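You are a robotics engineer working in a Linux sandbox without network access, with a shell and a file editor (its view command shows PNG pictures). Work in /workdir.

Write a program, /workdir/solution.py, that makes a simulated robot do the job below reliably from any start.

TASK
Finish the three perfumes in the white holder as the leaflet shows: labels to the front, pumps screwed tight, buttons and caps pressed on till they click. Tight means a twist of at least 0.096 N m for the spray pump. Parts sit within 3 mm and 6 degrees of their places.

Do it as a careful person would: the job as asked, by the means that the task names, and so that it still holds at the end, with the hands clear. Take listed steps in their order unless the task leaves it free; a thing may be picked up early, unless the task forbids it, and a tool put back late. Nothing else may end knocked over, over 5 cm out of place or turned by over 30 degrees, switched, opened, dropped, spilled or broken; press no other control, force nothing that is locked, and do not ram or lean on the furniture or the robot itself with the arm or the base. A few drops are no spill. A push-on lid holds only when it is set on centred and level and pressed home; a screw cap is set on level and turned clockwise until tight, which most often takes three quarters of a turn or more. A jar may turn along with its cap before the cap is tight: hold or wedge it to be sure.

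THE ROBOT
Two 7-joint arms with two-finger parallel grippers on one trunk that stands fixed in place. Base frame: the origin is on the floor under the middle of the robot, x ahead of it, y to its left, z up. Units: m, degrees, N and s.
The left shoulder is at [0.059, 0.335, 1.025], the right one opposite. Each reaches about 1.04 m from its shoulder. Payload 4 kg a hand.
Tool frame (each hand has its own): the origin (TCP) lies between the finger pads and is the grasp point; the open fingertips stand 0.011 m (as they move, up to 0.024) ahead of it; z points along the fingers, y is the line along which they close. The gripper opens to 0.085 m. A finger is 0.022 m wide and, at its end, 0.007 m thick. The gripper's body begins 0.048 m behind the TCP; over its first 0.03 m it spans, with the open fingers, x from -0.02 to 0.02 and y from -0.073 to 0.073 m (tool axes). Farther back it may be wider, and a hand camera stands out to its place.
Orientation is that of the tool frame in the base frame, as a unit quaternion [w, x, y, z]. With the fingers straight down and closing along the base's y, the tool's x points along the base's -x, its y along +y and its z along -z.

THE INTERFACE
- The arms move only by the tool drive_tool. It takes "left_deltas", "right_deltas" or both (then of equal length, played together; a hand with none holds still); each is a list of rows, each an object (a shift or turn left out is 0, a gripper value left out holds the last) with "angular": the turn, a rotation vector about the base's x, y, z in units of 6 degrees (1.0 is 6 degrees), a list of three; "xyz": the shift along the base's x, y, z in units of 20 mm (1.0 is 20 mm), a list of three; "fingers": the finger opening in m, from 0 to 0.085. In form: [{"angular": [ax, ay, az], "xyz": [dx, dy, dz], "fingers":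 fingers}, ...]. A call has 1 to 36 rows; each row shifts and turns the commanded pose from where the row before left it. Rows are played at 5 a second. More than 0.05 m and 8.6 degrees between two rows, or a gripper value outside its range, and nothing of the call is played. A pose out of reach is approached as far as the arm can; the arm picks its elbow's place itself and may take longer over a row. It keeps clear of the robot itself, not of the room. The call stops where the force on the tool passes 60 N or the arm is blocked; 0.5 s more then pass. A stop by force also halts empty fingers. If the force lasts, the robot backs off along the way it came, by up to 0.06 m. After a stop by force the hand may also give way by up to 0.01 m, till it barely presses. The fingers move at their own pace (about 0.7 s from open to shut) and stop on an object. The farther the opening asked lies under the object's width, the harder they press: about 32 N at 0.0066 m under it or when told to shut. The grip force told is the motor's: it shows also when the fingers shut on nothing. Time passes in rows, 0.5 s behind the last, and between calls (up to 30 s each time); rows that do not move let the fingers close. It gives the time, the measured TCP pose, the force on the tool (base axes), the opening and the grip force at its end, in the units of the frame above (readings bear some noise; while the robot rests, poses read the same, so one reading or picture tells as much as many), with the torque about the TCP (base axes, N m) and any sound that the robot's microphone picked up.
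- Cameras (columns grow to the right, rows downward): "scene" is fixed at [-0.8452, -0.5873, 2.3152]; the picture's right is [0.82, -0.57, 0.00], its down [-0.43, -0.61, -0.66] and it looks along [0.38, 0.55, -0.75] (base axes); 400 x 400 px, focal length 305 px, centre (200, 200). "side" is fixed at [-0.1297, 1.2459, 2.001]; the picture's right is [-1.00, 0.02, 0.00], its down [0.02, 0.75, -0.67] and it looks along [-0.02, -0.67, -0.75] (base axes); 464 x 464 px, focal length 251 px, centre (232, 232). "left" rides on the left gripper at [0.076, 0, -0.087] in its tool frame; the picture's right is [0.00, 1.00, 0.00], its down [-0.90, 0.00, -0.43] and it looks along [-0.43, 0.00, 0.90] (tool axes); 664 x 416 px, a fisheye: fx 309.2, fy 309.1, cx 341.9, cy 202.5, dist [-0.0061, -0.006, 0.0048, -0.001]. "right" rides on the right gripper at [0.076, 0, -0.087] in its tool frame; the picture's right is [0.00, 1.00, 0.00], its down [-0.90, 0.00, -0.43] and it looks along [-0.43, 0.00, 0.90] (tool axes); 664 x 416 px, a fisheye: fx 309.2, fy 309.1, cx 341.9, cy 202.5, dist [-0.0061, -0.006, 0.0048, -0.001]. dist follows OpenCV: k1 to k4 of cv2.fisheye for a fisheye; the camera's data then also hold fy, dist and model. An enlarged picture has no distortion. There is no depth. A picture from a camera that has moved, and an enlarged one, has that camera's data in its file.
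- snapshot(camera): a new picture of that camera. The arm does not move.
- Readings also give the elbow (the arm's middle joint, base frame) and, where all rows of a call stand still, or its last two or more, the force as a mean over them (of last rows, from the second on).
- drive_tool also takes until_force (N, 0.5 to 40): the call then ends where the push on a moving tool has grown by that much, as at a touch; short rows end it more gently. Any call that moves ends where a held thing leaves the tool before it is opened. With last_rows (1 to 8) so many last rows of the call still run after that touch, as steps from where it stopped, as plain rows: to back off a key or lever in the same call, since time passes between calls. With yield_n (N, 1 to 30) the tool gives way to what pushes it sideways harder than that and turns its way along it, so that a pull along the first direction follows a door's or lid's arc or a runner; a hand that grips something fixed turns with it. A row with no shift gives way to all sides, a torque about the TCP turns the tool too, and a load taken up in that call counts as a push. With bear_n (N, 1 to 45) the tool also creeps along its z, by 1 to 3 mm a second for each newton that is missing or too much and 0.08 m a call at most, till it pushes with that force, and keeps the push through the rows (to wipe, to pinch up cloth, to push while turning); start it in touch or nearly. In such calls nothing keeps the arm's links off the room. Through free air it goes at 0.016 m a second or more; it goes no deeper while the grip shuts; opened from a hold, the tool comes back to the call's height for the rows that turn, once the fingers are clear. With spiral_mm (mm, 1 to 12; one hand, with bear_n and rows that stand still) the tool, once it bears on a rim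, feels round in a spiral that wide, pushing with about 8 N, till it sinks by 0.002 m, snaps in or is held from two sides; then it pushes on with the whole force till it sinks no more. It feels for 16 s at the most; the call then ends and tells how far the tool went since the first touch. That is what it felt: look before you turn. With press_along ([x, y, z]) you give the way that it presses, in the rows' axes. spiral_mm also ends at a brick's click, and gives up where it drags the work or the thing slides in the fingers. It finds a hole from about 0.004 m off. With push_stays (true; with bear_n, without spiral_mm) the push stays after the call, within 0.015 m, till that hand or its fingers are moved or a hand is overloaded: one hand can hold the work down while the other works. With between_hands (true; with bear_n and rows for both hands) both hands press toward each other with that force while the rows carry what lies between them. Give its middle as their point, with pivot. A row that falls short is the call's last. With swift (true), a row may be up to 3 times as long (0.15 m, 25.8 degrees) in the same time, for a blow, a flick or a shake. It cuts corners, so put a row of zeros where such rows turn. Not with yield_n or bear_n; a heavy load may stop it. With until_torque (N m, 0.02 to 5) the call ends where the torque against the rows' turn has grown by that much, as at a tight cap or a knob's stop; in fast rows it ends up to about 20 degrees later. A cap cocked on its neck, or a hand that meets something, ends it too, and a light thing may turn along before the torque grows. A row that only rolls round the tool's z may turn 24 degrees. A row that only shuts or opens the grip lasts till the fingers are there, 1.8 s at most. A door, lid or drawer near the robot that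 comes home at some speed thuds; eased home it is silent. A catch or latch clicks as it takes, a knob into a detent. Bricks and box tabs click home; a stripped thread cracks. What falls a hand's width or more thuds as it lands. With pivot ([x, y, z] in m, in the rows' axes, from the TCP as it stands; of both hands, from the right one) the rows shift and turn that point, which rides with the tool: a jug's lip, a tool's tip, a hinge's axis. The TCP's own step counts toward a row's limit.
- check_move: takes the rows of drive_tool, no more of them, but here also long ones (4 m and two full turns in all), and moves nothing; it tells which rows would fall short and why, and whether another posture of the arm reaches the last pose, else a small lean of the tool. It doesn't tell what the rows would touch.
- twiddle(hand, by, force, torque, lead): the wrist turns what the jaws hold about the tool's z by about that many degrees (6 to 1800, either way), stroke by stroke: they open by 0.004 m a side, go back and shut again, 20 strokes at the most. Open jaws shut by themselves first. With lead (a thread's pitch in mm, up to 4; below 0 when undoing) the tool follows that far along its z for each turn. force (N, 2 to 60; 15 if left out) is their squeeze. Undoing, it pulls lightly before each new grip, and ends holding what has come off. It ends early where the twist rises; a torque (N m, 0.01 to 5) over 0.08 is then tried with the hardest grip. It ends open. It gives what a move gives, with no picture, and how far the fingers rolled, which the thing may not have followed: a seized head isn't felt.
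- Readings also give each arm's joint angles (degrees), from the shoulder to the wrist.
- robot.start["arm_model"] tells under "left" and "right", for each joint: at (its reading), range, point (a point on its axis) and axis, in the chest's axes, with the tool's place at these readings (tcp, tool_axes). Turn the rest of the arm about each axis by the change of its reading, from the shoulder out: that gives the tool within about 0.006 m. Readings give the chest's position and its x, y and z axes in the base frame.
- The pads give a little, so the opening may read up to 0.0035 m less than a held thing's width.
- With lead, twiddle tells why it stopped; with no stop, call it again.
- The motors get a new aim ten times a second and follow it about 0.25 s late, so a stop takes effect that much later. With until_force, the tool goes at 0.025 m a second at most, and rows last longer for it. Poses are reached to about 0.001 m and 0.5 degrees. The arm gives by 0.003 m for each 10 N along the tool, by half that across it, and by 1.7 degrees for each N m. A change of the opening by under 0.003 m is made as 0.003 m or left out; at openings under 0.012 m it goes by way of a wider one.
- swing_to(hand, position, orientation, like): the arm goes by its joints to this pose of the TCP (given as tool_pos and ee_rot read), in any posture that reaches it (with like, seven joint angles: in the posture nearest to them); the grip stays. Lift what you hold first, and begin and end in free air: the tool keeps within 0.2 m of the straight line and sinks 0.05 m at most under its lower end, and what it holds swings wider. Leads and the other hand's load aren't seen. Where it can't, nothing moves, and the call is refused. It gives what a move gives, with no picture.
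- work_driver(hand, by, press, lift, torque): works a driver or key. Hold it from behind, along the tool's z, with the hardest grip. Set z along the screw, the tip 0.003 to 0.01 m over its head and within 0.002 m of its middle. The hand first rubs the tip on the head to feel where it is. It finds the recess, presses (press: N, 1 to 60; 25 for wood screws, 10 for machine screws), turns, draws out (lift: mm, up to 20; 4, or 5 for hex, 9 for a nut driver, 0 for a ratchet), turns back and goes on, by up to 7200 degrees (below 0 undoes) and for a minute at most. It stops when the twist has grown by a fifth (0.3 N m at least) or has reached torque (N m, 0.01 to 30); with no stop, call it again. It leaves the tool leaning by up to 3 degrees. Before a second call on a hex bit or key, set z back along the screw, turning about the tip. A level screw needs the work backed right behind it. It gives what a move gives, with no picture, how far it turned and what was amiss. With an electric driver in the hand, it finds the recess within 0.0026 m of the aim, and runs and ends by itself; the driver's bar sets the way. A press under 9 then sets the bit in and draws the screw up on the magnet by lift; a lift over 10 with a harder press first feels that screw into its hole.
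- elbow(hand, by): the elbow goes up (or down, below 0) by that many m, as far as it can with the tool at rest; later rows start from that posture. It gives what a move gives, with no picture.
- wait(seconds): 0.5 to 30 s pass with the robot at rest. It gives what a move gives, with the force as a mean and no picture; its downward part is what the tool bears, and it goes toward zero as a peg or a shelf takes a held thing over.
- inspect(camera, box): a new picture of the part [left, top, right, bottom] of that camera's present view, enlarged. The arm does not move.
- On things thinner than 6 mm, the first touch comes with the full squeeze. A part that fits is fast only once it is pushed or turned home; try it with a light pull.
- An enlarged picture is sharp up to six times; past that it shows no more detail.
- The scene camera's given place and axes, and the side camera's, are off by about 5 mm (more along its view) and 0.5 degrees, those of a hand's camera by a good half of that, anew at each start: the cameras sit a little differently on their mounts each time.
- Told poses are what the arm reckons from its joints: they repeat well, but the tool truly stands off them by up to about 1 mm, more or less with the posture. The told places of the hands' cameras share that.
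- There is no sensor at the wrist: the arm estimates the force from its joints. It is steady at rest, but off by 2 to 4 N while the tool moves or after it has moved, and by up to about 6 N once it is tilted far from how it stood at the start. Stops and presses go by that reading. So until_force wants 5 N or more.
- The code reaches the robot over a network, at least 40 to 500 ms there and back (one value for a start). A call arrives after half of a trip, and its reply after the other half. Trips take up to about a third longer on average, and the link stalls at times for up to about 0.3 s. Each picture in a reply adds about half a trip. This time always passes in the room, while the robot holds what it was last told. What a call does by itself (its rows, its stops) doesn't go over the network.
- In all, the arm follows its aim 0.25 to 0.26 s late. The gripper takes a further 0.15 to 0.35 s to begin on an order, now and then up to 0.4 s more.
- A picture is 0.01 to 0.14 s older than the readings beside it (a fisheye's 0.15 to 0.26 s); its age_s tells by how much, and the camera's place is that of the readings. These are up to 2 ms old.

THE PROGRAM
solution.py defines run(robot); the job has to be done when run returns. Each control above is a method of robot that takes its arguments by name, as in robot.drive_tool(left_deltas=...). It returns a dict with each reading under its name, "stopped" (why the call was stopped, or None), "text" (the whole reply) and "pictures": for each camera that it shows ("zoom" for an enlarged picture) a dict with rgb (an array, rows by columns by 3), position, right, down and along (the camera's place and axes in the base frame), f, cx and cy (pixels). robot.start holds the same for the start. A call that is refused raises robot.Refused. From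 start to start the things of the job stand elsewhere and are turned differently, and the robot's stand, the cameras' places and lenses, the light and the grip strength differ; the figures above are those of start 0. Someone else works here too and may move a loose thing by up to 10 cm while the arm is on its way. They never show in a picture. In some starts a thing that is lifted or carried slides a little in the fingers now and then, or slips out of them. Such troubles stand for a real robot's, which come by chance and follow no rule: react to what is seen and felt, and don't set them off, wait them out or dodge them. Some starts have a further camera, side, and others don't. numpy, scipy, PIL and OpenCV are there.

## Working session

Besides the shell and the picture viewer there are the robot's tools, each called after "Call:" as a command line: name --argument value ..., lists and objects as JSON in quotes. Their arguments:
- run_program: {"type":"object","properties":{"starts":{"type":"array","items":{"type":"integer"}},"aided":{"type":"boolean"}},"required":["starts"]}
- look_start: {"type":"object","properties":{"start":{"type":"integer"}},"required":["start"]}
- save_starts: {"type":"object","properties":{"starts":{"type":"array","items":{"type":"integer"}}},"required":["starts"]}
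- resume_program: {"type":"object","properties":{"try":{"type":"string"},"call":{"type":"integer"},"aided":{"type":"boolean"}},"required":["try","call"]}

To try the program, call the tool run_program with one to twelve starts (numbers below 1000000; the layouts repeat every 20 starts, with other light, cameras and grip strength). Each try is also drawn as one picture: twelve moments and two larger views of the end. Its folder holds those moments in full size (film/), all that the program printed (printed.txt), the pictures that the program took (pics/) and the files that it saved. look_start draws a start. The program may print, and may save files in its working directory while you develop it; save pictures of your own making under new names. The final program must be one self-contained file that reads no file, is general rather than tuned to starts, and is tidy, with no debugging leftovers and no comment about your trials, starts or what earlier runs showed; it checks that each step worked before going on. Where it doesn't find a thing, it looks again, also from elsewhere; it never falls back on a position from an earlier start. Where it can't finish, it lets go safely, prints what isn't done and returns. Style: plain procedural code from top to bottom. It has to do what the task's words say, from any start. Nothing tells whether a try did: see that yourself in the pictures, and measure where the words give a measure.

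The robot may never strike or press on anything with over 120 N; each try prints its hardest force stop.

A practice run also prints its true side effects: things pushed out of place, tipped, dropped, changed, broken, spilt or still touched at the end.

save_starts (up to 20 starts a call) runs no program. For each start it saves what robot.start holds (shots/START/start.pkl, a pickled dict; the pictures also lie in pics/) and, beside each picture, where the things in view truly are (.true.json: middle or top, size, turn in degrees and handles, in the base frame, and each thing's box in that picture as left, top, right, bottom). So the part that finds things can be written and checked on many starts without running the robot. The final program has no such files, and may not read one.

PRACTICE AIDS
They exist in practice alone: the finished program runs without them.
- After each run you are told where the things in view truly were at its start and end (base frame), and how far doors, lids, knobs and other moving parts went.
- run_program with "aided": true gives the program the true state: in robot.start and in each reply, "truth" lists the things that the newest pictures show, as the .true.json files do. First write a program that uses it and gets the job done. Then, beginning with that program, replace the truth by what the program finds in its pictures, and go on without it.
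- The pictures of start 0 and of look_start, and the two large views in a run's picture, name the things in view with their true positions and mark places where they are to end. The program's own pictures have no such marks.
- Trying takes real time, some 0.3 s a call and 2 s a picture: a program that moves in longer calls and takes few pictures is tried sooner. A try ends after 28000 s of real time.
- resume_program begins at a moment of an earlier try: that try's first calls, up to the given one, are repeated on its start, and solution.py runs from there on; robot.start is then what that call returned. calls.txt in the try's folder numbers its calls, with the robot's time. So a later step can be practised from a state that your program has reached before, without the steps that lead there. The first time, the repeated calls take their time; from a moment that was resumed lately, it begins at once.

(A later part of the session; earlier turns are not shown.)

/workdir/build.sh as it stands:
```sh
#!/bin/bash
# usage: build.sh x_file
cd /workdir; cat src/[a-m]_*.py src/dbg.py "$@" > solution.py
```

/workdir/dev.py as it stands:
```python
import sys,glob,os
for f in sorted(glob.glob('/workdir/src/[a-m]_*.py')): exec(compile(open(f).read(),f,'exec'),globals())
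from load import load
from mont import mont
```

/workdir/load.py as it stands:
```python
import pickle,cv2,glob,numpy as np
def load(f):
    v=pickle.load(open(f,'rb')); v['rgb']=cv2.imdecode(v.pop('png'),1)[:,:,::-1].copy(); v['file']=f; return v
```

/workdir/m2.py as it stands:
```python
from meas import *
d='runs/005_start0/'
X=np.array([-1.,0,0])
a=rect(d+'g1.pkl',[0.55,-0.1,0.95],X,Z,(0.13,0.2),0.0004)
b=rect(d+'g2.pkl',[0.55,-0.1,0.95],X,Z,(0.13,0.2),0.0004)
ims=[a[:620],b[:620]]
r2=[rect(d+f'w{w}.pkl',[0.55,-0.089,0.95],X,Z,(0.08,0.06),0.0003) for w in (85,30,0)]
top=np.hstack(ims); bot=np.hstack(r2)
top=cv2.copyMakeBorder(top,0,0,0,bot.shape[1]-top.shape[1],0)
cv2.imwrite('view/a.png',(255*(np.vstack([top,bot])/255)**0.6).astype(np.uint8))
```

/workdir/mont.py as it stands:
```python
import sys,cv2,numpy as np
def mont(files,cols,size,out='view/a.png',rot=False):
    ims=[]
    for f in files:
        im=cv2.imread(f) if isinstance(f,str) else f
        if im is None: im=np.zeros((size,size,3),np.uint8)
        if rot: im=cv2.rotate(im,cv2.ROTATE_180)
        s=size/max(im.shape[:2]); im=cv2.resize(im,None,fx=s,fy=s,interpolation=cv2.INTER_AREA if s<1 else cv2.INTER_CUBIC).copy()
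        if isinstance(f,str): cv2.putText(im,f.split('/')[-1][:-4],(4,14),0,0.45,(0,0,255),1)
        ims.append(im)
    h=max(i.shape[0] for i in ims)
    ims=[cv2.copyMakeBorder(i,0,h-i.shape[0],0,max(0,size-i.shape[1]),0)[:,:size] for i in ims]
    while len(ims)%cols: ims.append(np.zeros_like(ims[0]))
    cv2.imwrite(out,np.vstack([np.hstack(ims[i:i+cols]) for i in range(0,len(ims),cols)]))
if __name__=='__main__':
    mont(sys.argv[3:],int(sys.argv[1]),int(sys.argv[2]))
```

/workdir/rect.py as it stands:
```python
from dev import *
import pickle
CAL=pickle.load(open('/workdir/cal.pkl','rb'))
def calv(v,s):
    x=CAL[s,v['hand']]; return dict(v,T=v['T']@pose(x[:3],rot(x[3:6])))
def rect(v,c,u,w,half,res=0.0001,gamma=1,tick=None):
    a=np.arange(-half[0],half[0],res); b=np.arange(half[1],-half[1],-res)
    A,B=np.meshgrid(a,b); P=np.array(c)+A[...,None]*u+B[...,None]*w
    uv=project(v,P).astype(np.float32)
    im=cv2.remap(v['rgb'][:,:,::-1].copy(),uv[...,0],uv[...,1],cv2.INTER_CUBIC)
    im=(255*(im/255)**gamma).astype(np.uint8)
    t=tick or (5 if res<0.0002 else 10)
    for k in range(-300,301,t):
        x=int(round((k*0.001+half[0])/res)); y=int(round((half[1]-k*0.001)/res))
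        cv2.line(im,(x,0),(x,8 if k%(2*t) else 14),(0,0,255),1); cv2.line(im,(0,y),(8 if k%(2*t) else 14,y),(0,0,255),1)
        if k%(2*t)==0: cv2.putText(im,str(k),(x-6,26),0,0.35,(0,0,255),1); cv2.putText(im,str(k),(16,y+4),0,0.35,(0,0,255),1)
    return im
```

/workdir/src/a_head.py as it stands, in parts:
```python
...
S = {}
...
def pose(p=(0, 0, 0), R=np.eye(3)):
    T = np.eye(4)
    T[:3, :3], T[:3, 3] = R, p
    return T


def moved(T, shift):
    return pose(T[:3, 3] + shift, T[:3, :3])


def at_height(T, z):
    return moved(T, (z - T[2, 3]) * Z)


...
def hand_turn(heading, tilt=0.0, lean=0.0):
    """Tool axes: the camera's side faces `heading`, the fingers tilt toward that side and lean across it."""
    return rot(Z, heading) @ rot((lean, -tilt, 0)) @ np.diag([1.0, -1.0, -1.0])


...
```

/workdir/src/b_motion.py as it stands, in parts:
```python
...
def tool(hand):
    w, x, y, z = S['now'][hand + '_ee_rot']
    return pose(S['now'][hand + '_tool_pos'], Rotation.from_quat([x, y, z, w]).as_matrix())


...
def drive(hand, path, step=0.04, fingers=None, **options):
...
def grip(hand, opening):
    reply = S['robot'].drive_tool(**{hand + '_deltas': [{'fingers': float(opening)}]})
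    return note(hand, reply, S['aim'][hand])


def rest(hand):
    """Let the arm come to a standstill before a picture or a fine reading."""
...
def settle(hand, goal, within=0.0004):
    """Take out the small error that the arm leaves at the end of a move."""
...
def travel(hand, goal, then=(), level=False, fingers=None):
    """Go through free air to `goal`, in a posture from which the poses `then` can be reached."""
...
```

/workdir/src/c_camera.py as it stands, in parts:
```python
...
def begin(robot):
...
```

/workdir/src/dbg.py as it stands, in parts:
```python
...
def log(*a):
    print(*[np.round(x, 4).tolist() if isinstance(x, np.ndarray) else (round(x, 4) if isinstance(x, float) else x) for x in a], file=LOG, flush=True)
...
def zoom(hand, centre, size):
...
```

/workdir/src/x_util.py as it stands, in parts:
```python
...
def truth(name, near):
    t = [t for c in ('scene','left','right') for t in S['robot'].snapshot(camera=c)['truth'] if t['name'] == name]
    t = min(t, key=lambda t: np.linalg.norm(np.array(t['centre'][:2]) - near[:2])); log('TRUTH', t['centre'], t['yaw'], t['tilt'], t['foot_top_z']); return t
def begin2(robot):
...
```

```bash
cd /workdir && grep DROP runs/016_start1/log.txt; sed -n '/OFF/,$p' runs/016_start1/log.txt | sed 's/M \[[^]]*\]//' | cut -c1-260
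```

```text
OFF 0.001
TRUTH [0.687, -0.051, 0.854] -177.0 0 [0.846, 0.862]
    r 323.9 [0.6868, -0.0497, 0.8696] [-69.6, 0.1, -0.1] err [0.3, 0.4, 7.5] F [0.8, 1.5, 1.5]  w 0.0125 stopped in row 1 (right hand): the force on the tool changed by as much as was asked; the commanded pose now lies on the row's line, as far along as the to
    r 325.5 [0.6864, -0.05, 0.8697] [-69.6, 0.1, -0.1] err [-0.4, -0.3, 0.1] F [0.4, 0.8, 0.5]  w 0.0125  
TRUTH [0.687, -0.051, 0.851] -177.0 0 [0.843, 0.859]
    r 328.1 [0.6855, -0.0506, 0.882] [-69.6, 0.2, -0.1] err [-0.9, -0.6, 0.3] F [0.3, -0.1, 1.5]  w 0.0125  
    r 329.7 [0.6856, -0.0503, 0.882] [-69.6, 0.1, -0.1] err [-0.8, -0.3, 0.3] F [0.6, 0.0, 2.0]  w 0.0125  
    r 330.7 [0.687, -0.0511, 0.8743] [-70.2, 0.2, -0.0] err [-0.5, -1.0, 0.2] F [2.2, 0.9, 0.2]  w 0.0125  
    r 332.3 [0.6868, -0.0511, 0.8741] [-70.2, 0.1, -0.1] err [-0.7, -1.0, 0.0] F [2.2, 0.9, 0.0]  w 0.0125  
    r 333.4 [0.6874, -0.05, 0.8738] [-70.2, 0.1, -0.1] err [-0.6, -0.6, -0.3] F [2.3, 0.5, -0.2]  w 0.0125  
    r 334.9 [0.6874, -0.0501, 0.874] [-70.2, 0.2, -0.0] err [-0.6, -0.7, -0.1] F [2.3, 0.3, -0.4]  w 0.0125  
OFF 0.002
TRUTH [0.687, -0.051, 0.855] -178.0 0 [0.847, 0.863]
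    r 337.9 [0.6876, -0.0499, 0.8706] [-70.2, 0.1, -0.1] err [0.1, 0.2, 8.5] F [-0.9, -0.1, 1.4]  w 0.0125 stopped in row 1 (right hand): the force on the tool changed by as much as was asked; the commanded pose now lies on the row's line, as far along as the 
    r 339.5 [0.6876, -0.0499, 0.8706] [-70.2, 0.1, -0.1] err [0.0, 0.0, 0.0] F [-0.9, 0.0, 1.1]  w 0.0125  
TRUTH [0.688, -0.05, 0.851] -178.0 0 [0.843, 0.859]
    r 342.4 [0.6874, -0.0505, 0.8821] [-70.2, 0.2, -0.0] err [-0.2, -0.6, -0.5] F [-1.8, -0.2, 0.0]  w 0.0125  
    r 343.9 [0.6873, -0.0504, 0.8821] [-70.2, 0.1, -0.1] err [-0.3, -0.5, -0.5] F [-1.7, 0.0, -0.4]  w 0.0125  
    r 345.1 [0.6887, -0.0508, 0.8737] [-70.2, -0.3, -0.4] err [0.2, -0.7, -0.4] F [0.2, 1.6, 1.3]  w 0.0125  
    r 346.6 [0.6885, -0.0506, 0.8737] [-70.2, -0.1, -0.4] err [0.0, -0.5, -0.4] F [0.0, 1.2, 1.0]  w 0.0125  
    r 347.6 [0.6885, -0.0506, 0.8737] [-70.2, -0.1, -0.4] err [0.1, -0.8, -0.7] F [0.0, 1.4, 1.0]  w 0.0125  
    r 349.2 [0.6885, -0.0506, 0.8737] [-70.2, -0.1, -0.4] err [0.1, -0.8, -0.7] F [0.1, 1.2, 0.9]  w 0.0125  
    r 350.4 [0.6891, -0.0496, 0.8745] [-70.2, -0.1, -0.4] err [0.7, -0.2, -0.2] F [0.8, 0.9, 1.1]  w 0.0125  
    r 351.9 [0.689, -0.0496, 0.8745] [-70.2, -0.1, -0.4] err [0.6, -0.2, -0.2] F [0.6, 1.0, 1.0]  w 0.0125  
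    r 353.0 [0.6875, -0.0501, 0.8734] [-70.2, -0.1, -0.4] err [-0.5, -0.2, -1.0] F [0.1, 0.7, 0.1]  w 0.0125  
OFF 0.003
TRUTH [0.688, -0.051, 0.855] -178.0 0 [0.847, 0.863]
    r 356.0 [0.6885, -0.0503, 0.8707] [-70.2, -0.1, -0.4] err [0.0, -0.2, 8.6] F [-1.4, 0.5, -0.2]  w 0.0125 stopped in row 1 (right hand): the force on the tool changed by as much as was asked; the commanded pose now lies on the row's line, as far along as th
    r 357.6 [0.6884, -0.0503, 0.8707] [-70.2, -0.1, -0.4] err [-0.1, 0.0, 0.0] F [-1.7, 0.5, -0.6]  w 0.0125  
TRUTH [0.688, -0.051, 0.851] -178.0 1 [0.843, 0.86]
    r 376.6 [0.6884, -0.05, 0.8707] [-71.0, -0.4, 0.3] err None F [-0.9, 0.2, 8.9]  w 0.0125  {'the right tool went since the first touch': [-0.0007, 0.0002, -0.0001]}
      TEXT the right tool went since the first touch: [-0.0007, 0.0002, -0.0001]
    r 378.1 [0.6885, -0.05, 0.8707] [-71.0, -0.4, 0.3] err [0.1, 0.0, 0.0] F [-1.1, 0.3, 9.2]  w 0.0125  
TRUTH [0.689, -0.05, 0.851] -179.0 0 [0.843, 0.859]
    r 382.1 [0.6887, -0.0498, 0.8707] [-70.0, -0.1, 0.3] err None F [-2.3, 0.7, 12.2]  w 0.0125  
      TEXT 
    r 383.7 [0.6888, -0.0498, 0.8707] [-70.0, -0.1, 0.3] err [0.1, 0.0, 0.0] F [-2.1, 0.6, 12.2]  w 0.0125  
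TRUTH [0.689, -0.05, 0.851] -178.0 0 [0.843, 0.859]
    r 386.2 [0.6888, -0.0498, 0.8707] [-70.0, -0.1, 0.2] err [0.1, 0.0, -3.0] F [-1.5, 1.0, 8.7]  w 0.0125  
    r 387.8 [0.6888, -0.0498, 0.8707] [-70.0, -0.1, 0.2] err [0.1, 0.0, -3.0] F [-1.4, 1.2, 8.7]  w 0.0125  
    r 389.9 [0.6887, -0.0498, 0.8706] [-70.0, -0.1, 0.1] err [0.0, 0.0, -3.1] F [-0.9, 0.6, 2.6]  w 0.0305  {'heard': 'thud'}
    r 391.2 [0.6883, -0.0509, 0.9064] [-70.0, -0.1, -0.3] err [-0.4, -1.1, -7.3] F [0.1, -0.2, 1.5]  w 0.0305  
    r 392.8 [0.6882, -0.0509, 0.9059] [-70.0, -0.2, -0.4] err [-0.5, -1.1, -7.8] F [-0.3, -0.3, 0.8]  w 0.0305  
  zoom 1 right None
TRUTH [0.636, -0.116, 0.746] -5.0 90 [0.74, 0.753]
```

```bash
cd /workdir && grep -n "" runs/016_start1/calls.txt | sed -n '165,182p' | tr '\n' ';'; cat > src/x_exp6.py <<'E'
def run(robot):
    begin2(robot)
    h = 'right'
    N = np.array([0.6853, -0.0503, 0.844])
    truth('spray button', N); truth('spray pump', N)
    Q = pose([0.685, -0.0501, 0.8735], tool(h)[:3, :3])
    for off in (0.001, 0.0005, 0.0, -0.0005, -0.001, -0.0015, -0.002, -0.0025):
        Q1 = moved(Q, off * X)
        drive(h, [Q1]); settle(h, Q1); log('OFF', off)
        drive(h, [moved(S['aim'][h], -0.012 * Z)], until_force=5, step=0.002); rest(h)
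        truth('spray button', N)
        drive(h, [at_height(S['aim'][h], 0.875)]); rest(h)
    drive(h, [Q]); settle(h, Q)
    drive(h, [moved(S['aim'][h], -0.018 * Z)], until_force=13, step=0.001); rest(h)
    truth('spray button', N); truth('spray pump', N)
    grip(h, 0.03); drive(h, [moved(S['aim'][h], 0.04 * Z)]); zoom(h, N, 0.05); truth('spray button', N)
E
./build.sh src/x_util.py src/x_exp6.py
```

```text
165:165 305.4 s drive_tool;166:166 305.8 s check_move;167:167 311.8 s drive_tool;168:168 312.9 s drive_tool;169:169 314.5 s wait;170:170 315.5 s drive_tool;171:171 317.1 s wait;172:172 318.1 s drive_tool;173:173 319.7 s wait;174:174 320.7 s drive_tool;175:175 321.1 s snapshot;176:176 321.6 s snapshot;177:177 322.2 s snapshot;178:178 323.9 s drive_tool;179:179 325.5 s wait;180:180 325.8 s snapshot;181:181 326.3 s snapshot;182:182 326.9 s snapshot;
```

Call:
resume_program --try "016_start1" --call 177 --aided true

```text
start 1: the program ran to its end; ended at 470 s after 128 calls; force stops 0; side effects: none; picture: runs/017_start1/film.png
truly, at the start (base frame, m): square bottle middle [0.594, 0.376, 0.78], turned 89.0 degrees; square bottle middle [0.656, 0.229, 0.78], turned -69.0 degrees; square bottle middle [0.665, 0.315, 0.78], turned 93.0 degrees; spray pump middle [0.586, -0.343, 0.787], turned -104.0 degrees; spray button middle [0.636, -0.116, 0.746], turned -5.0 degrees; tall overcap middle [0.754, -0.147, 0.756], turned -142.0 degrees; spray pump middle [0.636, -0.166, 0.758], turned -43.0 degrees; spray button middle [0.57, -0.09, 0.746], turned 136.0 degrees; tall overcap middle [0.515, -0.326, 0.756], turned 110.0 degrees; spray pump middle [0.599, -0.287, 0.787], turned -104.0 degrees; spray button middle [0.577, 0.127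, 0.748], turned -68.0 degrees; tall overcap middle [0.768, 0.1, 0.756], turned -11.0 degrees; pump rest middle [0.599, -0.287, 0.77], turned -104.0 degrees
truly, at the end (base frame, m): square bottle middle [0.685, 0.11, 0.788], turned -90.0 degrees; square bottle middle [0.685, 0.03, 0.788], turned -90.0 degrees; square bottle middle [0.686, -0.051, 0.788], turned -90.0 degrees; spray pump middle [0.586, -0.343, 0.787], turned -104.0 degrees; spray button middle [0.636, -0.116, 0.746], turned -5.0 degrees; tall overcap middle [0.754, -0.147, 0.756], turned -142.0 degrees; spray pump middle [0.636, -0.166, 0.758], turned -43.0 degrees; spray button middle [0.57, -0.09, 0.746], turned 136.0 degrees; tall overcap middle [0.515, -0.326, 0.756], turned 110.0 degrees; spray pump middle [0.686, -0.051, 0.803], turned -178.0 degrees; spray button middle [0.686, -0.051, 0.846], turned -177.0 degrees; tall overcap middle [0.768, 0.1, 0.756], turned -11.0 degrees; pump rest middle [0.599, -0.287, 0.77], turned -104.0 degrees; pressure gauge middle [0.605, 0.515, 0.766], turned -90.0 degrees; leaflet middle [0.973, 0.042, 0.873], turned -109.0 degrees; gauge rest middle [0.605, 0.515, 0.748], turned -90.0 degrees
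```

```bash
cd /workdir && grep -B1 -E "TRUTH|OFF|heard" runs/017_start1/log.txt | grep -v "^--" | sed 's/M \[[^]]*\]//' | cut -c1-140; grep heard runs/017_start1/log.txt | cut -c1-40,250-
```

```text
TRUTH [0.687, -0.051, 0.853] -178.0 1 [0.845, 0.861]
TRUTH [0.685, -0.051, 0.803] -177.0 0 [0.762, 0.844]
    r 335.3 [0.6863, -0.0495, 0.8729] [-69.6, 0.1, -0.1] err [0.4, 0.0, -1.0] F [-0.4, 0.3, -0.3]  w 0.0127  
OFF 0.001
    r 338.6 [0.6864, -0.0496, 0.8709] [-69.6, 0.1, -0.1] err [0.1, 0.0, 0.0] F [-0.9, 1.3, 0.9]  w 0.0127  
TRUTH [0.687, -0.05, 0.85] -178.0 1 [0.842, 0.858]
    r 351.9 [0.6855, -0.0501, 0.873] [-69.6, 0.1, -0.1] err [-0.8, -0.2, -0.6] F [0.2, -0.9, 1.6]  w 0.0127  
OFF 0.0005
    r 356.0 [0.6863, -0.0498, 0.8675] [-69.6, 0.1, -0.1] err [0.1, 0.0, 0.0] F [-1.0, -0.7, 2.1]  w 0.0127  
TRUTH [0.686, -0.05, 0.847] -178.0 1 [0.839, 0.855]
    r 369.2 [0.6854, -0.0504, 0.8738] [-69.6, 0.1, -0.1] err [0.2, -0.5, 0.1] F [-1.1, -0.7, 1.7]  w 0.0127  
OFF 0.0
    r 371.6 [0.6851, -0.0499, 0.8662] [-69.6, 0.1, -0.1] err [-0.1, -0.0, 4.5] F [0.1, 1.0, 0.1]  w 0.0127 stopped in row 7 (right hand): th
    r 373.2 [0.6851, -0.0496, 0.8668] [-69.6, 0.1, -0.1] err [0.0, 0.3, 0.6] F [0.1, 1.3, -0.6]  w 0.0127  
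TRUTH [0.685, -0.05, 0.846] -178.0 1 [0.838, 0.854]
    r 379.9 [0.6847, -0.0502, 0.8734] [-69.6, 0.1, -0.1] err [0.2, -0.1, -0.1] F [-0.8, -0.2, -0.4]  w 0.0127  
OFF -0.0005
    r 383.7 [0.6848, -0.0503, 0.8661] [-69.6, 0.0, 0.2] err [0.3, -0.2, 4.6] F [-0.8, 1.3, 4.8]  w 0.0127  
TRUTH [0.685, -0.051, 0.845] -178.0 0 [0.837, 0.854]
    r 396.7 [0.6842, -0.0505, 0.873] [-69.6, 0.1, -0.1] err [0.0, -0.4, -0.3] F [-1.3, 0.9, -1.5]  w 0.0127  
OFF -0.001
    r 400.7 [0.6847, -0.0503, 0.8661] [-69.6, 0.1, -0.1] err [-0.1, 0.1, 0.0] F [-0.7, -0.7, 1.5]  w 0.0127  
TRUTH [0.685, -0.051, 0.846] -178.0 0 [0.837, 0.854]
    r 414.0 [0.6834, -0.0504, 0.8734] [-69.6, 0.1, 0.1] err [-0.5, 0.0, 0.3] F [-0.1, -0.5, -0.5]  w 0.0127  
OFF -0.0015
    r 417.9 [0.6839, -0.0501, 0.8663] [-69.6, 0.1, 0.1] err [0.0, 0.0, 0.0] F [0.9, 1.4, 2.1]  w 0.0127  
TRUTH [0.684, -0.051, 0.846] -178.0 0 [0.838, 0.854]
    r 427.4 [0.6829, -0.0502, 0.8734] [-70.2, 0.1, -0.3] err [-0.0, -0.1, 0.3] F [0.7, 0.3, -2.0]  w 0.0127  
OFF -0.002
    r 431.2 [0.6829, -0.0502, 0.8665] [-70.2, 0.1, -0.3] err [-0.7, 0.0, 0.1] F [2.2, -1.3, -0.2]  w 0.0127  
TRUTH [0.683, -0.051, 0.846] -178.0 0 [0.838, 0.854]
    r 440.7 [0.6822, -0.05, 0.8737] [-69.3, -0.2, 0.1] err [-1.0, 0.1, -0.1] F [1.1, -0.7, -1.4]  w 0.0127  
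OFF -0.0025
    r 444.5 [0.6823, -0.0501, 0.8666] [-69.3, -0.2, 0.1] err [-0.4, -0.2, 0.0] F [2.0, 0.8, 1.8]  w 0.0127  
TRUTH [0.683, -0.051, 0.846] -177.0 1 [0.838, 0.854]
    r 460.5 [0.6853, -0.0499, 0.8663] [-69.8, 0.1, 0.1] err [-0.1, 0.0, 0.0] F [0.9, -1.4, 1.1]  w 0.0127  
TRUTH [0.685, -0.051, 0.846] -177.0 0 [0.837, 0.854]
TRUTH [0.686, -0.051, 0.803] -178.0 0 [0.761, 0.844]
  zoom 1 right None
TRUTH [0.686, -0.051, 0.846] -177.0 0 [0.838, 0.854]
    r 371.6 [0.6851, -0.0499, 0.8662] [- row's line, as far along as the tool got {'heard': 'snap'}
```

```bash
cd /workdir && python3 - <<'E'
from rect import *
ims=[]
for s in (9,10):
    vs=[calv(load(f),s) for f in sorted(glob.glob(f'runs/008_start{s}/v*.pkl'))]
    vs=[v for v in vs if v['tag']=='finger']
    for v in vs[:3] if s==9 else vs[3:]:
        ims.append((255*(v['rgb'][:,:,::-1]/255)**0.7).astype(np.uint8)); print(v['width'],v['f'])
mont(ims,3,600)
E
```

```text
0.0852 539.1
0.0852 1633.2
0.0852 1640.4
0.0852 534.6
0.0852 1610.2
0.0852 1603.3
```

View /workdir/view/a.png

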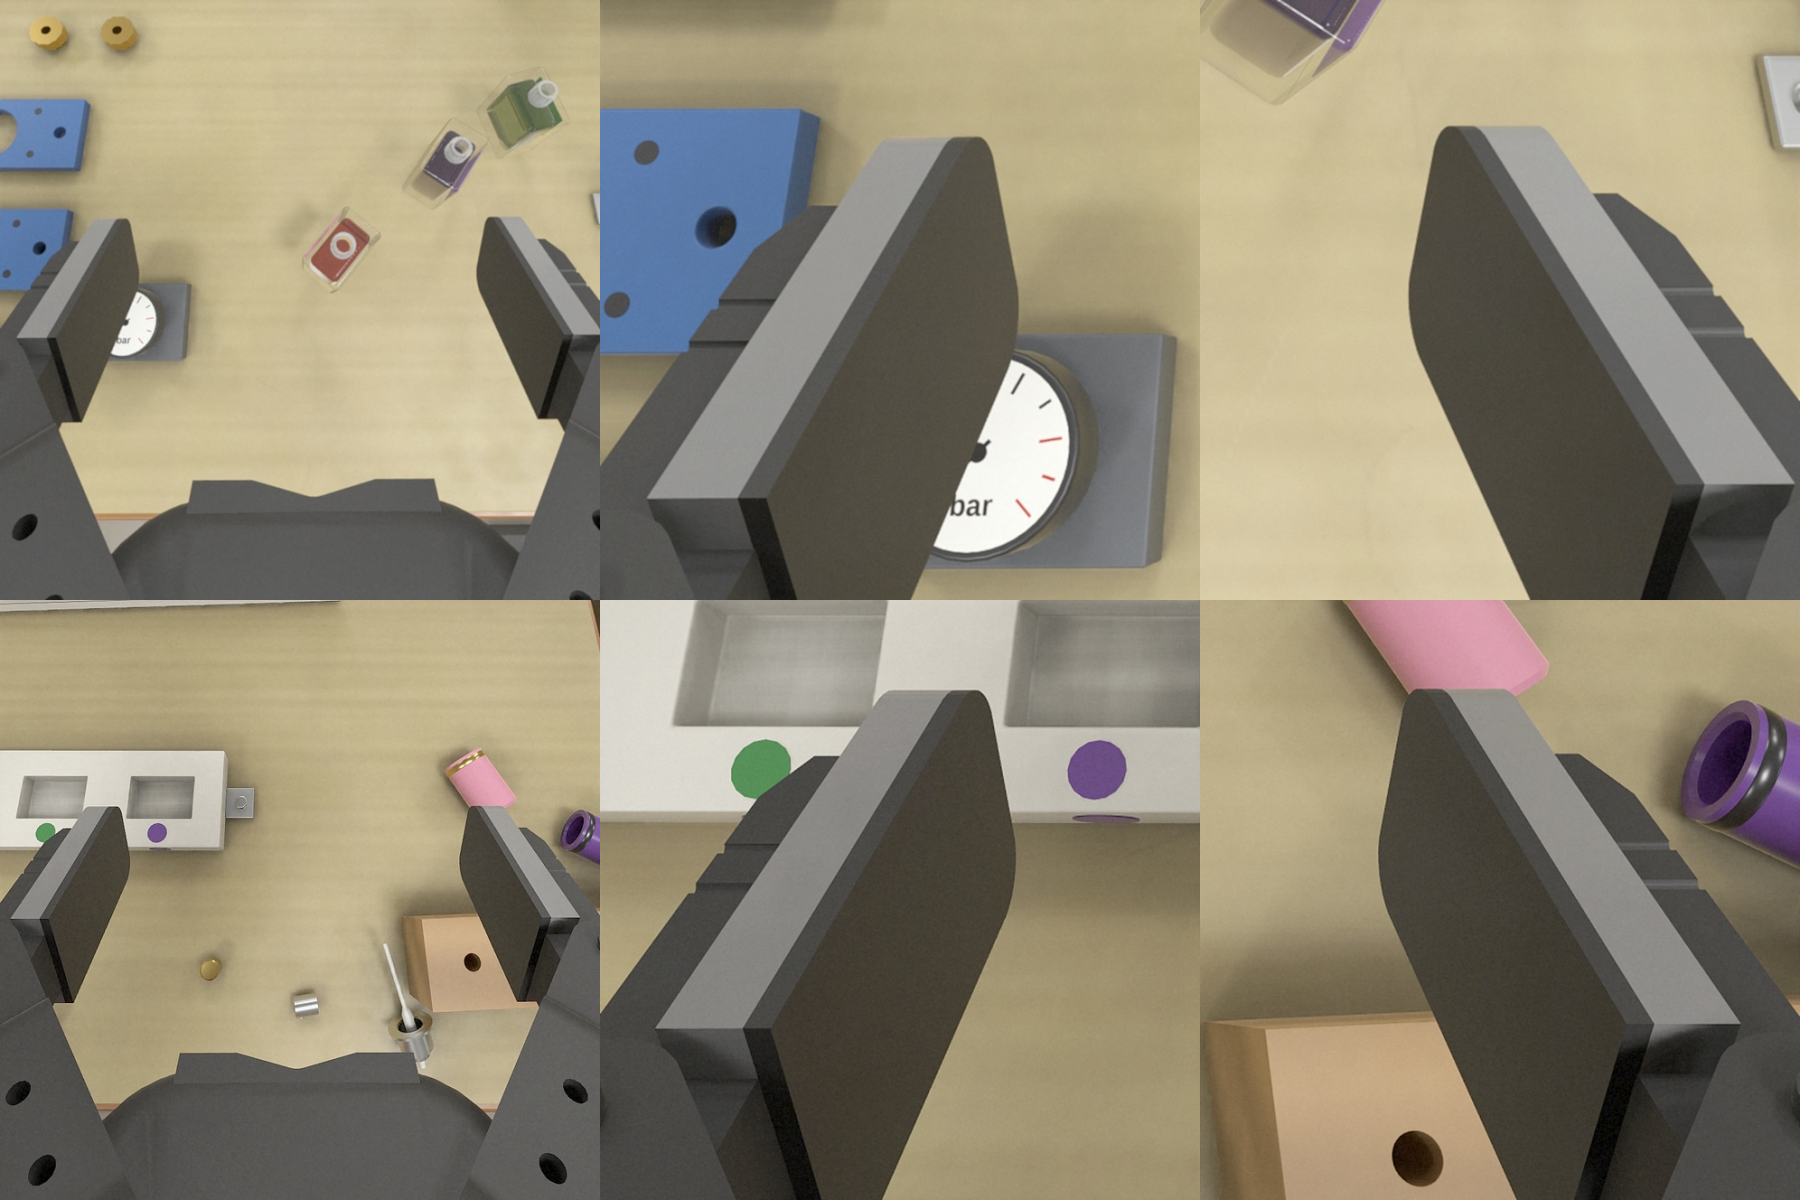

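```bash
cd /workdir && cat > seg0.py <<'E'
from dev import *
def tones(rgb):
    im=cv2.GaussianBlur(rgb.astype(np.float32),(0,0),1.2)
    L=np.log(im+8)
    c=np.stack([L.mean(2),L[...,0]-L[...,1],L[...,1]-L[...,2]],-1)
    like=(abs(c[...,1]-0.08)<0.09)&(abs(c[...,2]-0.42)<0.2)&(c[...,0]>4.2)
    t=np.median(c[like],0)
    return c-t,t
if __name__=='__main__':
    ims=[]
    for s in (9,10,16,8,2,5,13,0):
        vs=[load(f) for f in sorted(glob.glob(f'runs/008_start{s}/v*.pkl'))]
        vs=[v for v in vs if v['tag']=='tile']
        print(s,[np.round(tones(v['rgb'])[1],2).tolist() for v in vs])
        if s in (10,8,2):
          for v in (vs[1],vs[2],vs[3]):
            c,t=tones(v['rgb'])
            ims.append(np.clip(np.stack([128+c[...,2]*300,128+c[...,0]*80,128+c[...,1]*400],-1),0,255).astype(np.uint8))
    mont(ims,3,600)
E
python3 seg0.py
```

```text
9 [[4.989999771118164, 0.09000000357627869, 0.3199999928474426], [5.090000152587891, 0.09000000357627869, 0.3199999928474426], [5.070000171661377, 0.09000000357627869, 0.33000001311302185], [5.010000228881836, 0.09000000357627869, 0.3199999928474426], [4.989999771118164, 0.09000000357627869, 0.3400000035762787]]
10 [[5.03000020980835, 0.09000000357627869, 0.3400000035762787], [4.920000076293945, 0.09000000357627869, 0.3400000035762787], [4.940000057220459, 0.09000000357627869, 0.3499999940395355], [4.96999979019165, 0.10000000149011612, 0.3400000035762787], [4.789999961853027, 0.10999999940395355, 0.3499999940395355]]
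16 [[5.119999885559082, 0.07000000029802322, 0.3199999928474426], [5.079999923706055, 0.07000000029802322, 0.3199999928474426], [5.079999923706055, 0.07000000029802322, 0.33000001311302185], [5.019999980926514, 0.07000000029802322, 0.33000001311302185], [4.989999771118164, 0.07000000029802322, 0.3400000035762787]]
8 [[4.590000152587891, 0.17000000178813934, 0.23000000417232513], [4.760000228881836, 0.11999999731779099, 0.27000001072883606], [4.800000190734863, 0.12999999523162842, 0.25], [5.099999904632568, 0.11999999731779099, 0.36000001430511475], [5.039999961853027, 0.12999999523162842, 0.36000001430511475]]
2 [[5.039999961853027, 0.07999999821186066, 0.3400000035762787], [5.0, 0.07999999821186066, 0.3400000035762787], [5.039999961853027, 0.07999999821186066, 0.3400000035762787], [5.21999979019165, 0.09000000357627869, 0.30000001192092896], [5.179999828338623, 0.09000000357627869, 0.3100000023841858]]
5 [[5.099999904632568, 0.05999999865889549, 0.3400000035762787], [5.019999980926514, 0.07000000029802322, 0.3499999940395355], [4.980000019073486, 0.07000000029802322, 0.3499999940395355], [5.079999923706055, 0.07999999821186066, 0.3499999940395355], [5.039999961853027, 0.09000000357627869, 0.3499999940395355]]
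13 [[5.070000171661377, 0.07000000029802322, 0.28999999165534973], [5.0, 0.07999999821186066, 0.28999999165534973], [4.920000076293945, 0.07999999821186066, 0.30000001192092896], [5.019999980926514, 0.09000000357627869, 0.30000001192092896], [4.96999979019165, 0.09000000357627869, 0.30000001192092896]]
0 [[5.28000020980835, 0.05999999865889549, 0.2800000011920929], [5.239999771118164, 0.05999999865889549, 0.28999999165534973], [5.349999904632568, 0.07000000029802322, 0.2800000011920929], [5.130000114440918, 0.05000000074505806, 0.2800000011920929], [5.199999809265137, 0.05000000074505806, 0.2800000011920929]]
```

View /workdir/view/a.png

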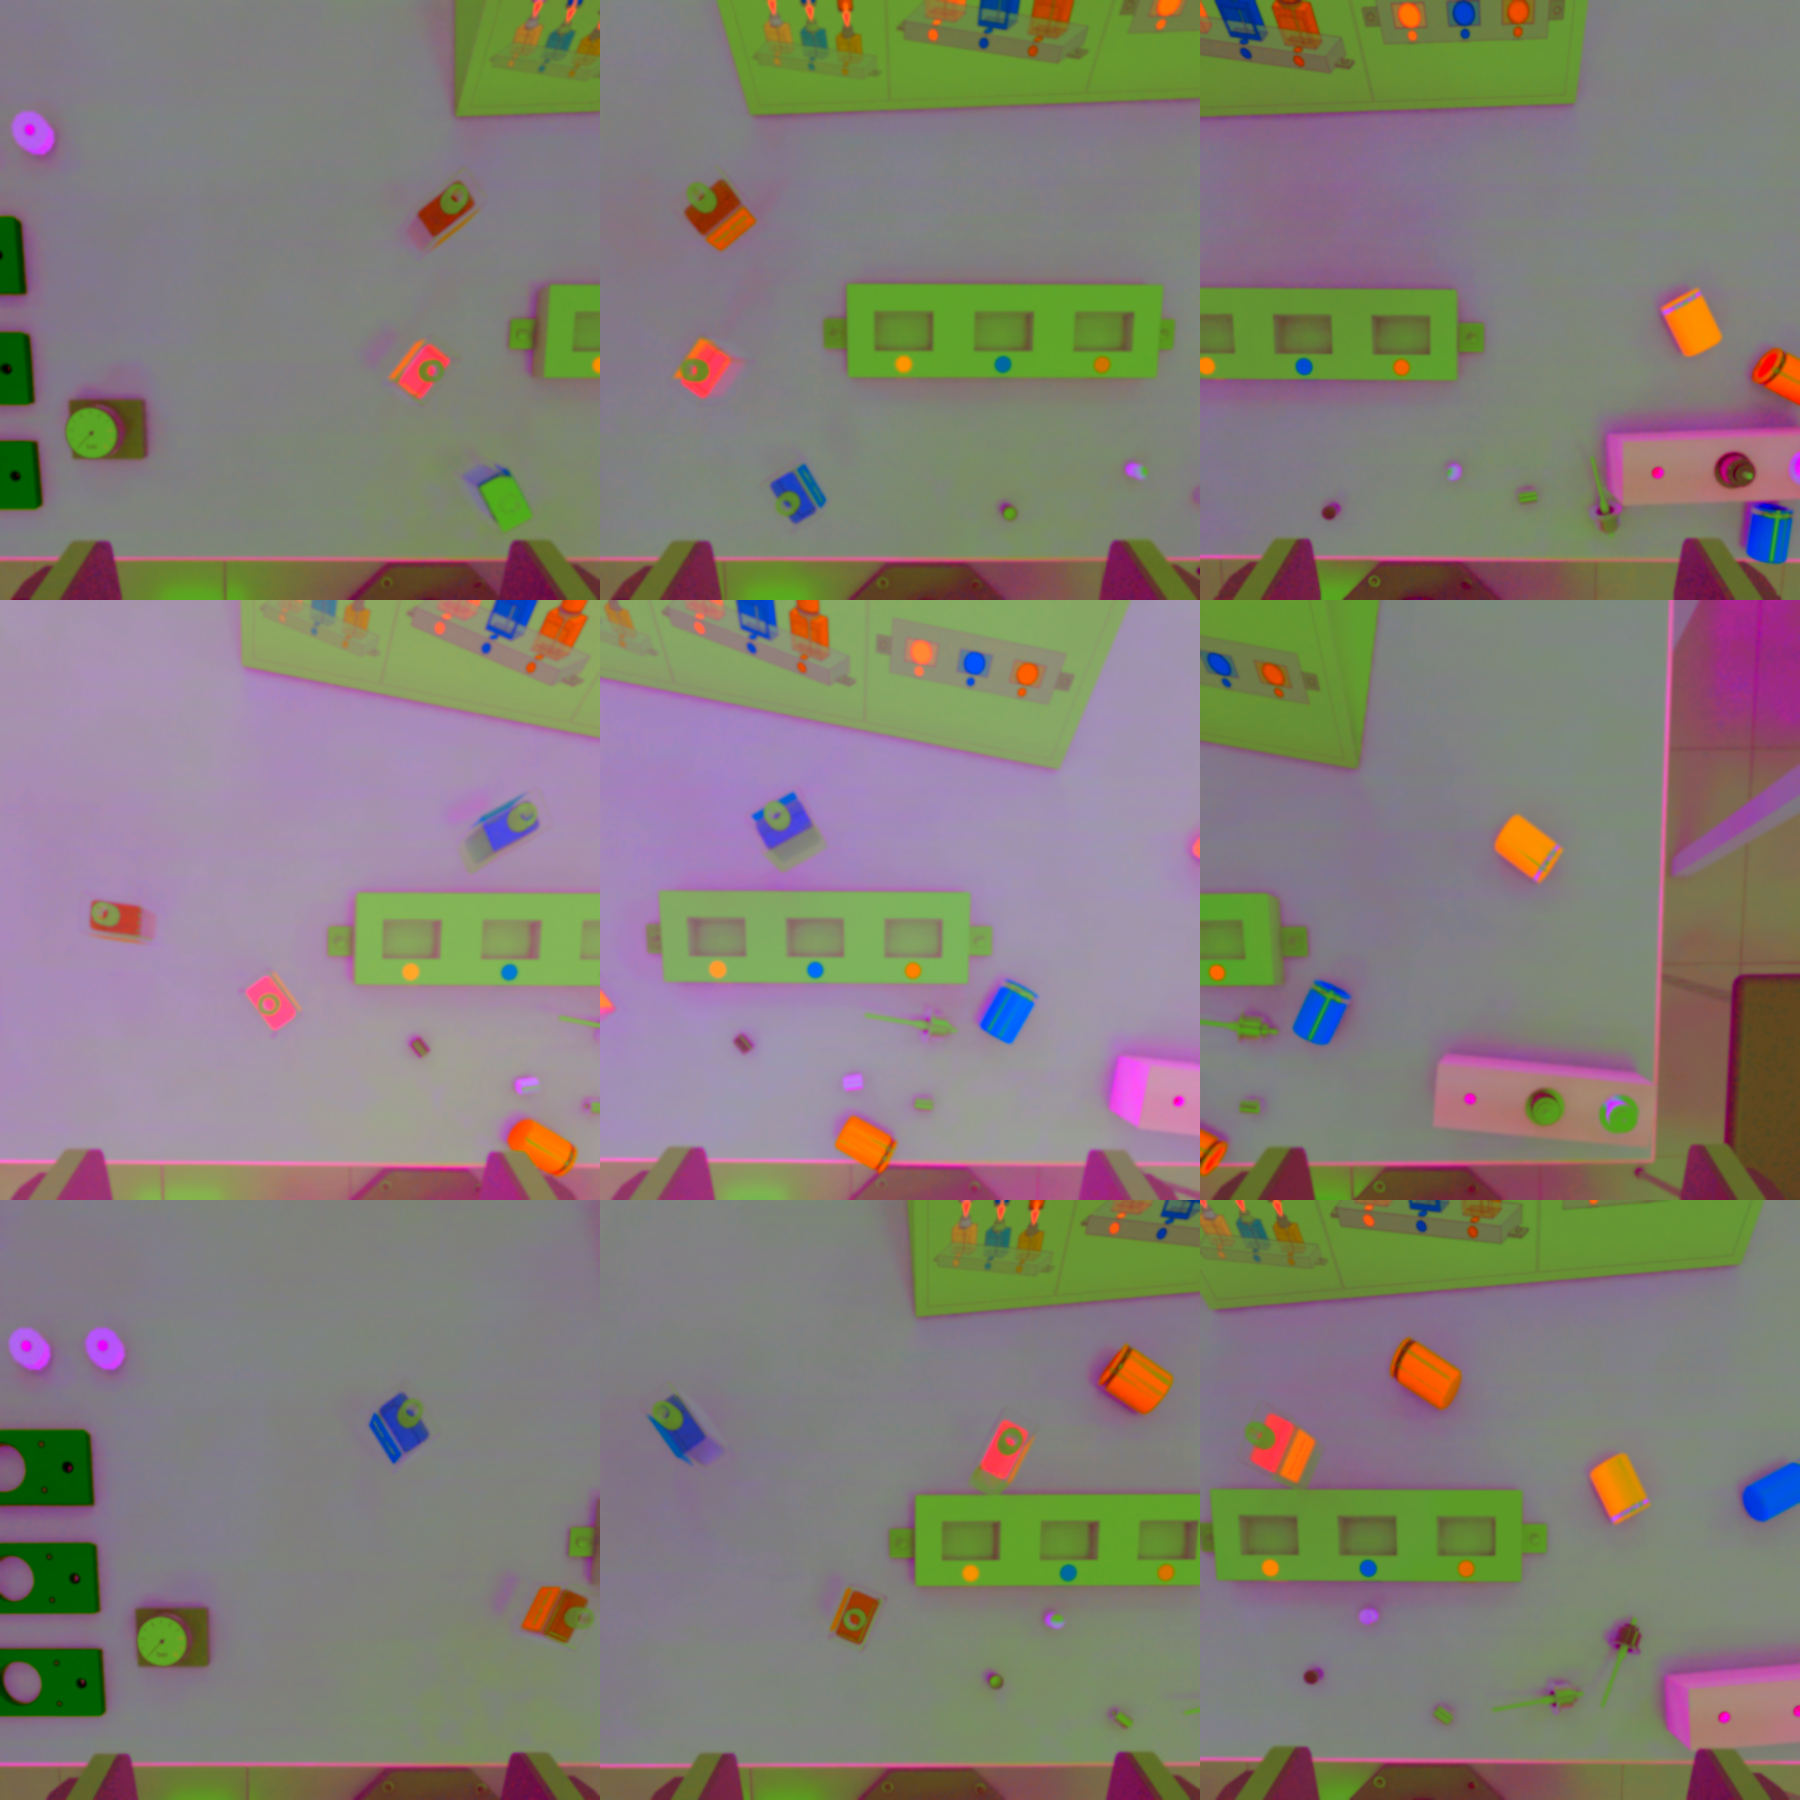

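```bash
cd /workdir && python3 m2.py; grep -n "g1\|g2\|w85" runs/005_start0/solution.py | head
```

```text
59:    zoomat('left',[0.53,-0.1,1.03],0.26,'g1')
61:    zoomat('left',[0.55,-0.1,1.03],0.26,'g2')
```

View /workdir/view/a.png

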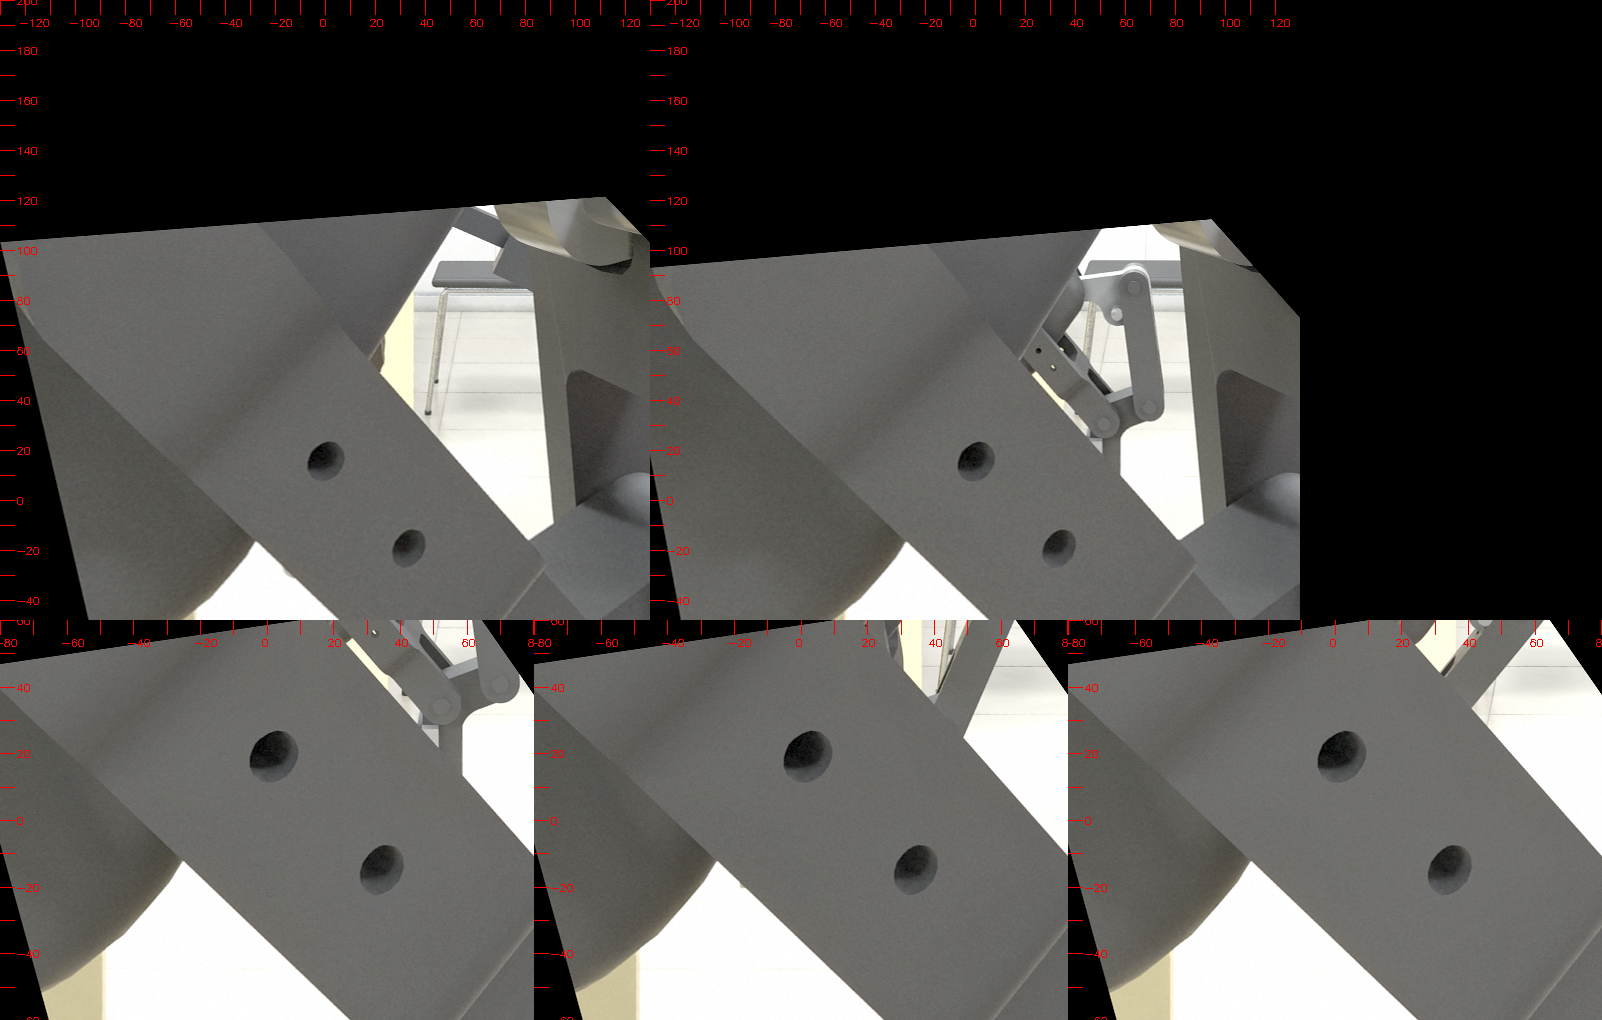

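```bash
cd /workdir && cat > src/x_exp7.py <<'E'
def run(robot):
    begin(robot)
    travel('right', pose((0.6, -0.2, 0.95), hand_turn(90, 0)))
    log(travel('left', pose((0.6, 0.2, 0.95), hand_turn(-90, 100))))
    c = np.array([0.6, -0.2, 1.01])
    for hd, w in ((90, 0.085), (90, 0.045), (90, 0.013), (0, 0.045)):
        travel('right', pose((0.6, -0.2, 0.95), hand_turn(hd, 0))); grip('right', w)
        S['tag'] = 'g %d %.3f' % (hd, w); zoom('left', c, 0.24)
E
./build.sh src/x_util.py src/x_exp7.py
```

```text
(no output)
```

Call:
run_program --starts '[1]'

```text
start 1: the program ran to its end; ended at 31 s after 24 calls; force stops 0; side effects: none; picture: runs/018_start1/film.png
truly, at the start (base frame, m): square bottle middle [0.594, 0.376, 0.78], turned 89.0 degrees; square bottle middle [0.656, 0.229, 0.78], turned -69.0 degrees; square bottle middle [0.665, 0.315, 0.78], turned 93.0 degrees; spray pump middle [0.586, -0.343, 0.787], turned -104.0 degrees; spray button middle [0.636, -0.116, 0.746], turned -5.0 degrees; tall overcap middle [0.754, -0.147, 0.756], turned -142.0 degrees; spray pump middle [0.636, -0.166, 0.758], turned -43.0 degrees; spray button middle [0.57, -0.09, 0.746], turned 136.0 degrees; tall overcap middle [0.515, -0.326, 0.756], turned 110.0 degrees; spray pump middle [0.599, -0.287, 0.787], turned -104.0 degrees; spray button middle [0.577, 0.127, 0.748], turned -68.0 degrees; tall overcap middle [0.768, 0.1, 0.756], turned -11.0 degrees; pump rest middle [0.599, -0.287, 0.77], turned -104.0 degrees
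truly, at the end (base frame, m): square bottle middle [0.594, 0.376, 0.78], turned 89.0 degrees; square bottle middle [0.656, 0.229, 0.78], turned -69.0 degrees; square bottle middle [0.665, 0.315, 0.78], turned 93.0 degrees; spray pump middle [0.586, -0.343, 0.787], turned -104.0 degrees; spray button middle [0.636, -0.116, 0.746], turned -5.0 degrees; tall overcap middle [0.754, -0.147, 0.756], turned -142.0 degrees; spray pump middle [0.636, -0.166, 0.758], turned -43.0 degrees; spray button middle [0.57, -0.09, 0.746], turned 136.0 degrees; tall overcap middle [0.515, -0.326, 0.756], turned 110.0 degrees; spray pump middle [0.599, -0.287, 0.787], turned -104.0 degrees; spray button middle [0.577, 0.127, 0.748], turned -68.0 degrees; tall overcap middle [0.768, 0.1, 0.756], turned -11.0 degrees; pump rest middle [0.599, -0.287, 0.77], turned -104.0 degrees; pressure gauge middle [0.605, 0.515, 0.766], turned -90.0 degrees; gauge rest middle [0.605, 0.515, 0.748], turned -90.0 degrees; leaflet middle [0.973, 0.042, 0.873], turned -109.0 degrees
```

```bash
cd /workdir && python3 - <<'E'
from rect import *
vs=[load(f) for f in sorted(glob.glob('runs/018_start1/v*.pkl'))]
ims=[rect(v,[0.6,-0.19 if i<3 else -0.2,0.95+0.06],X,Z,(0.11,0.09),0.00027,gamma=0.6) for i,v in enumerate(vs)]
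cv2.imwrite('view/a.png',np.vstack([np.hstack(ims[:2]),np.hstack(ims[2:])]))
E
```

```text
(no output)
```

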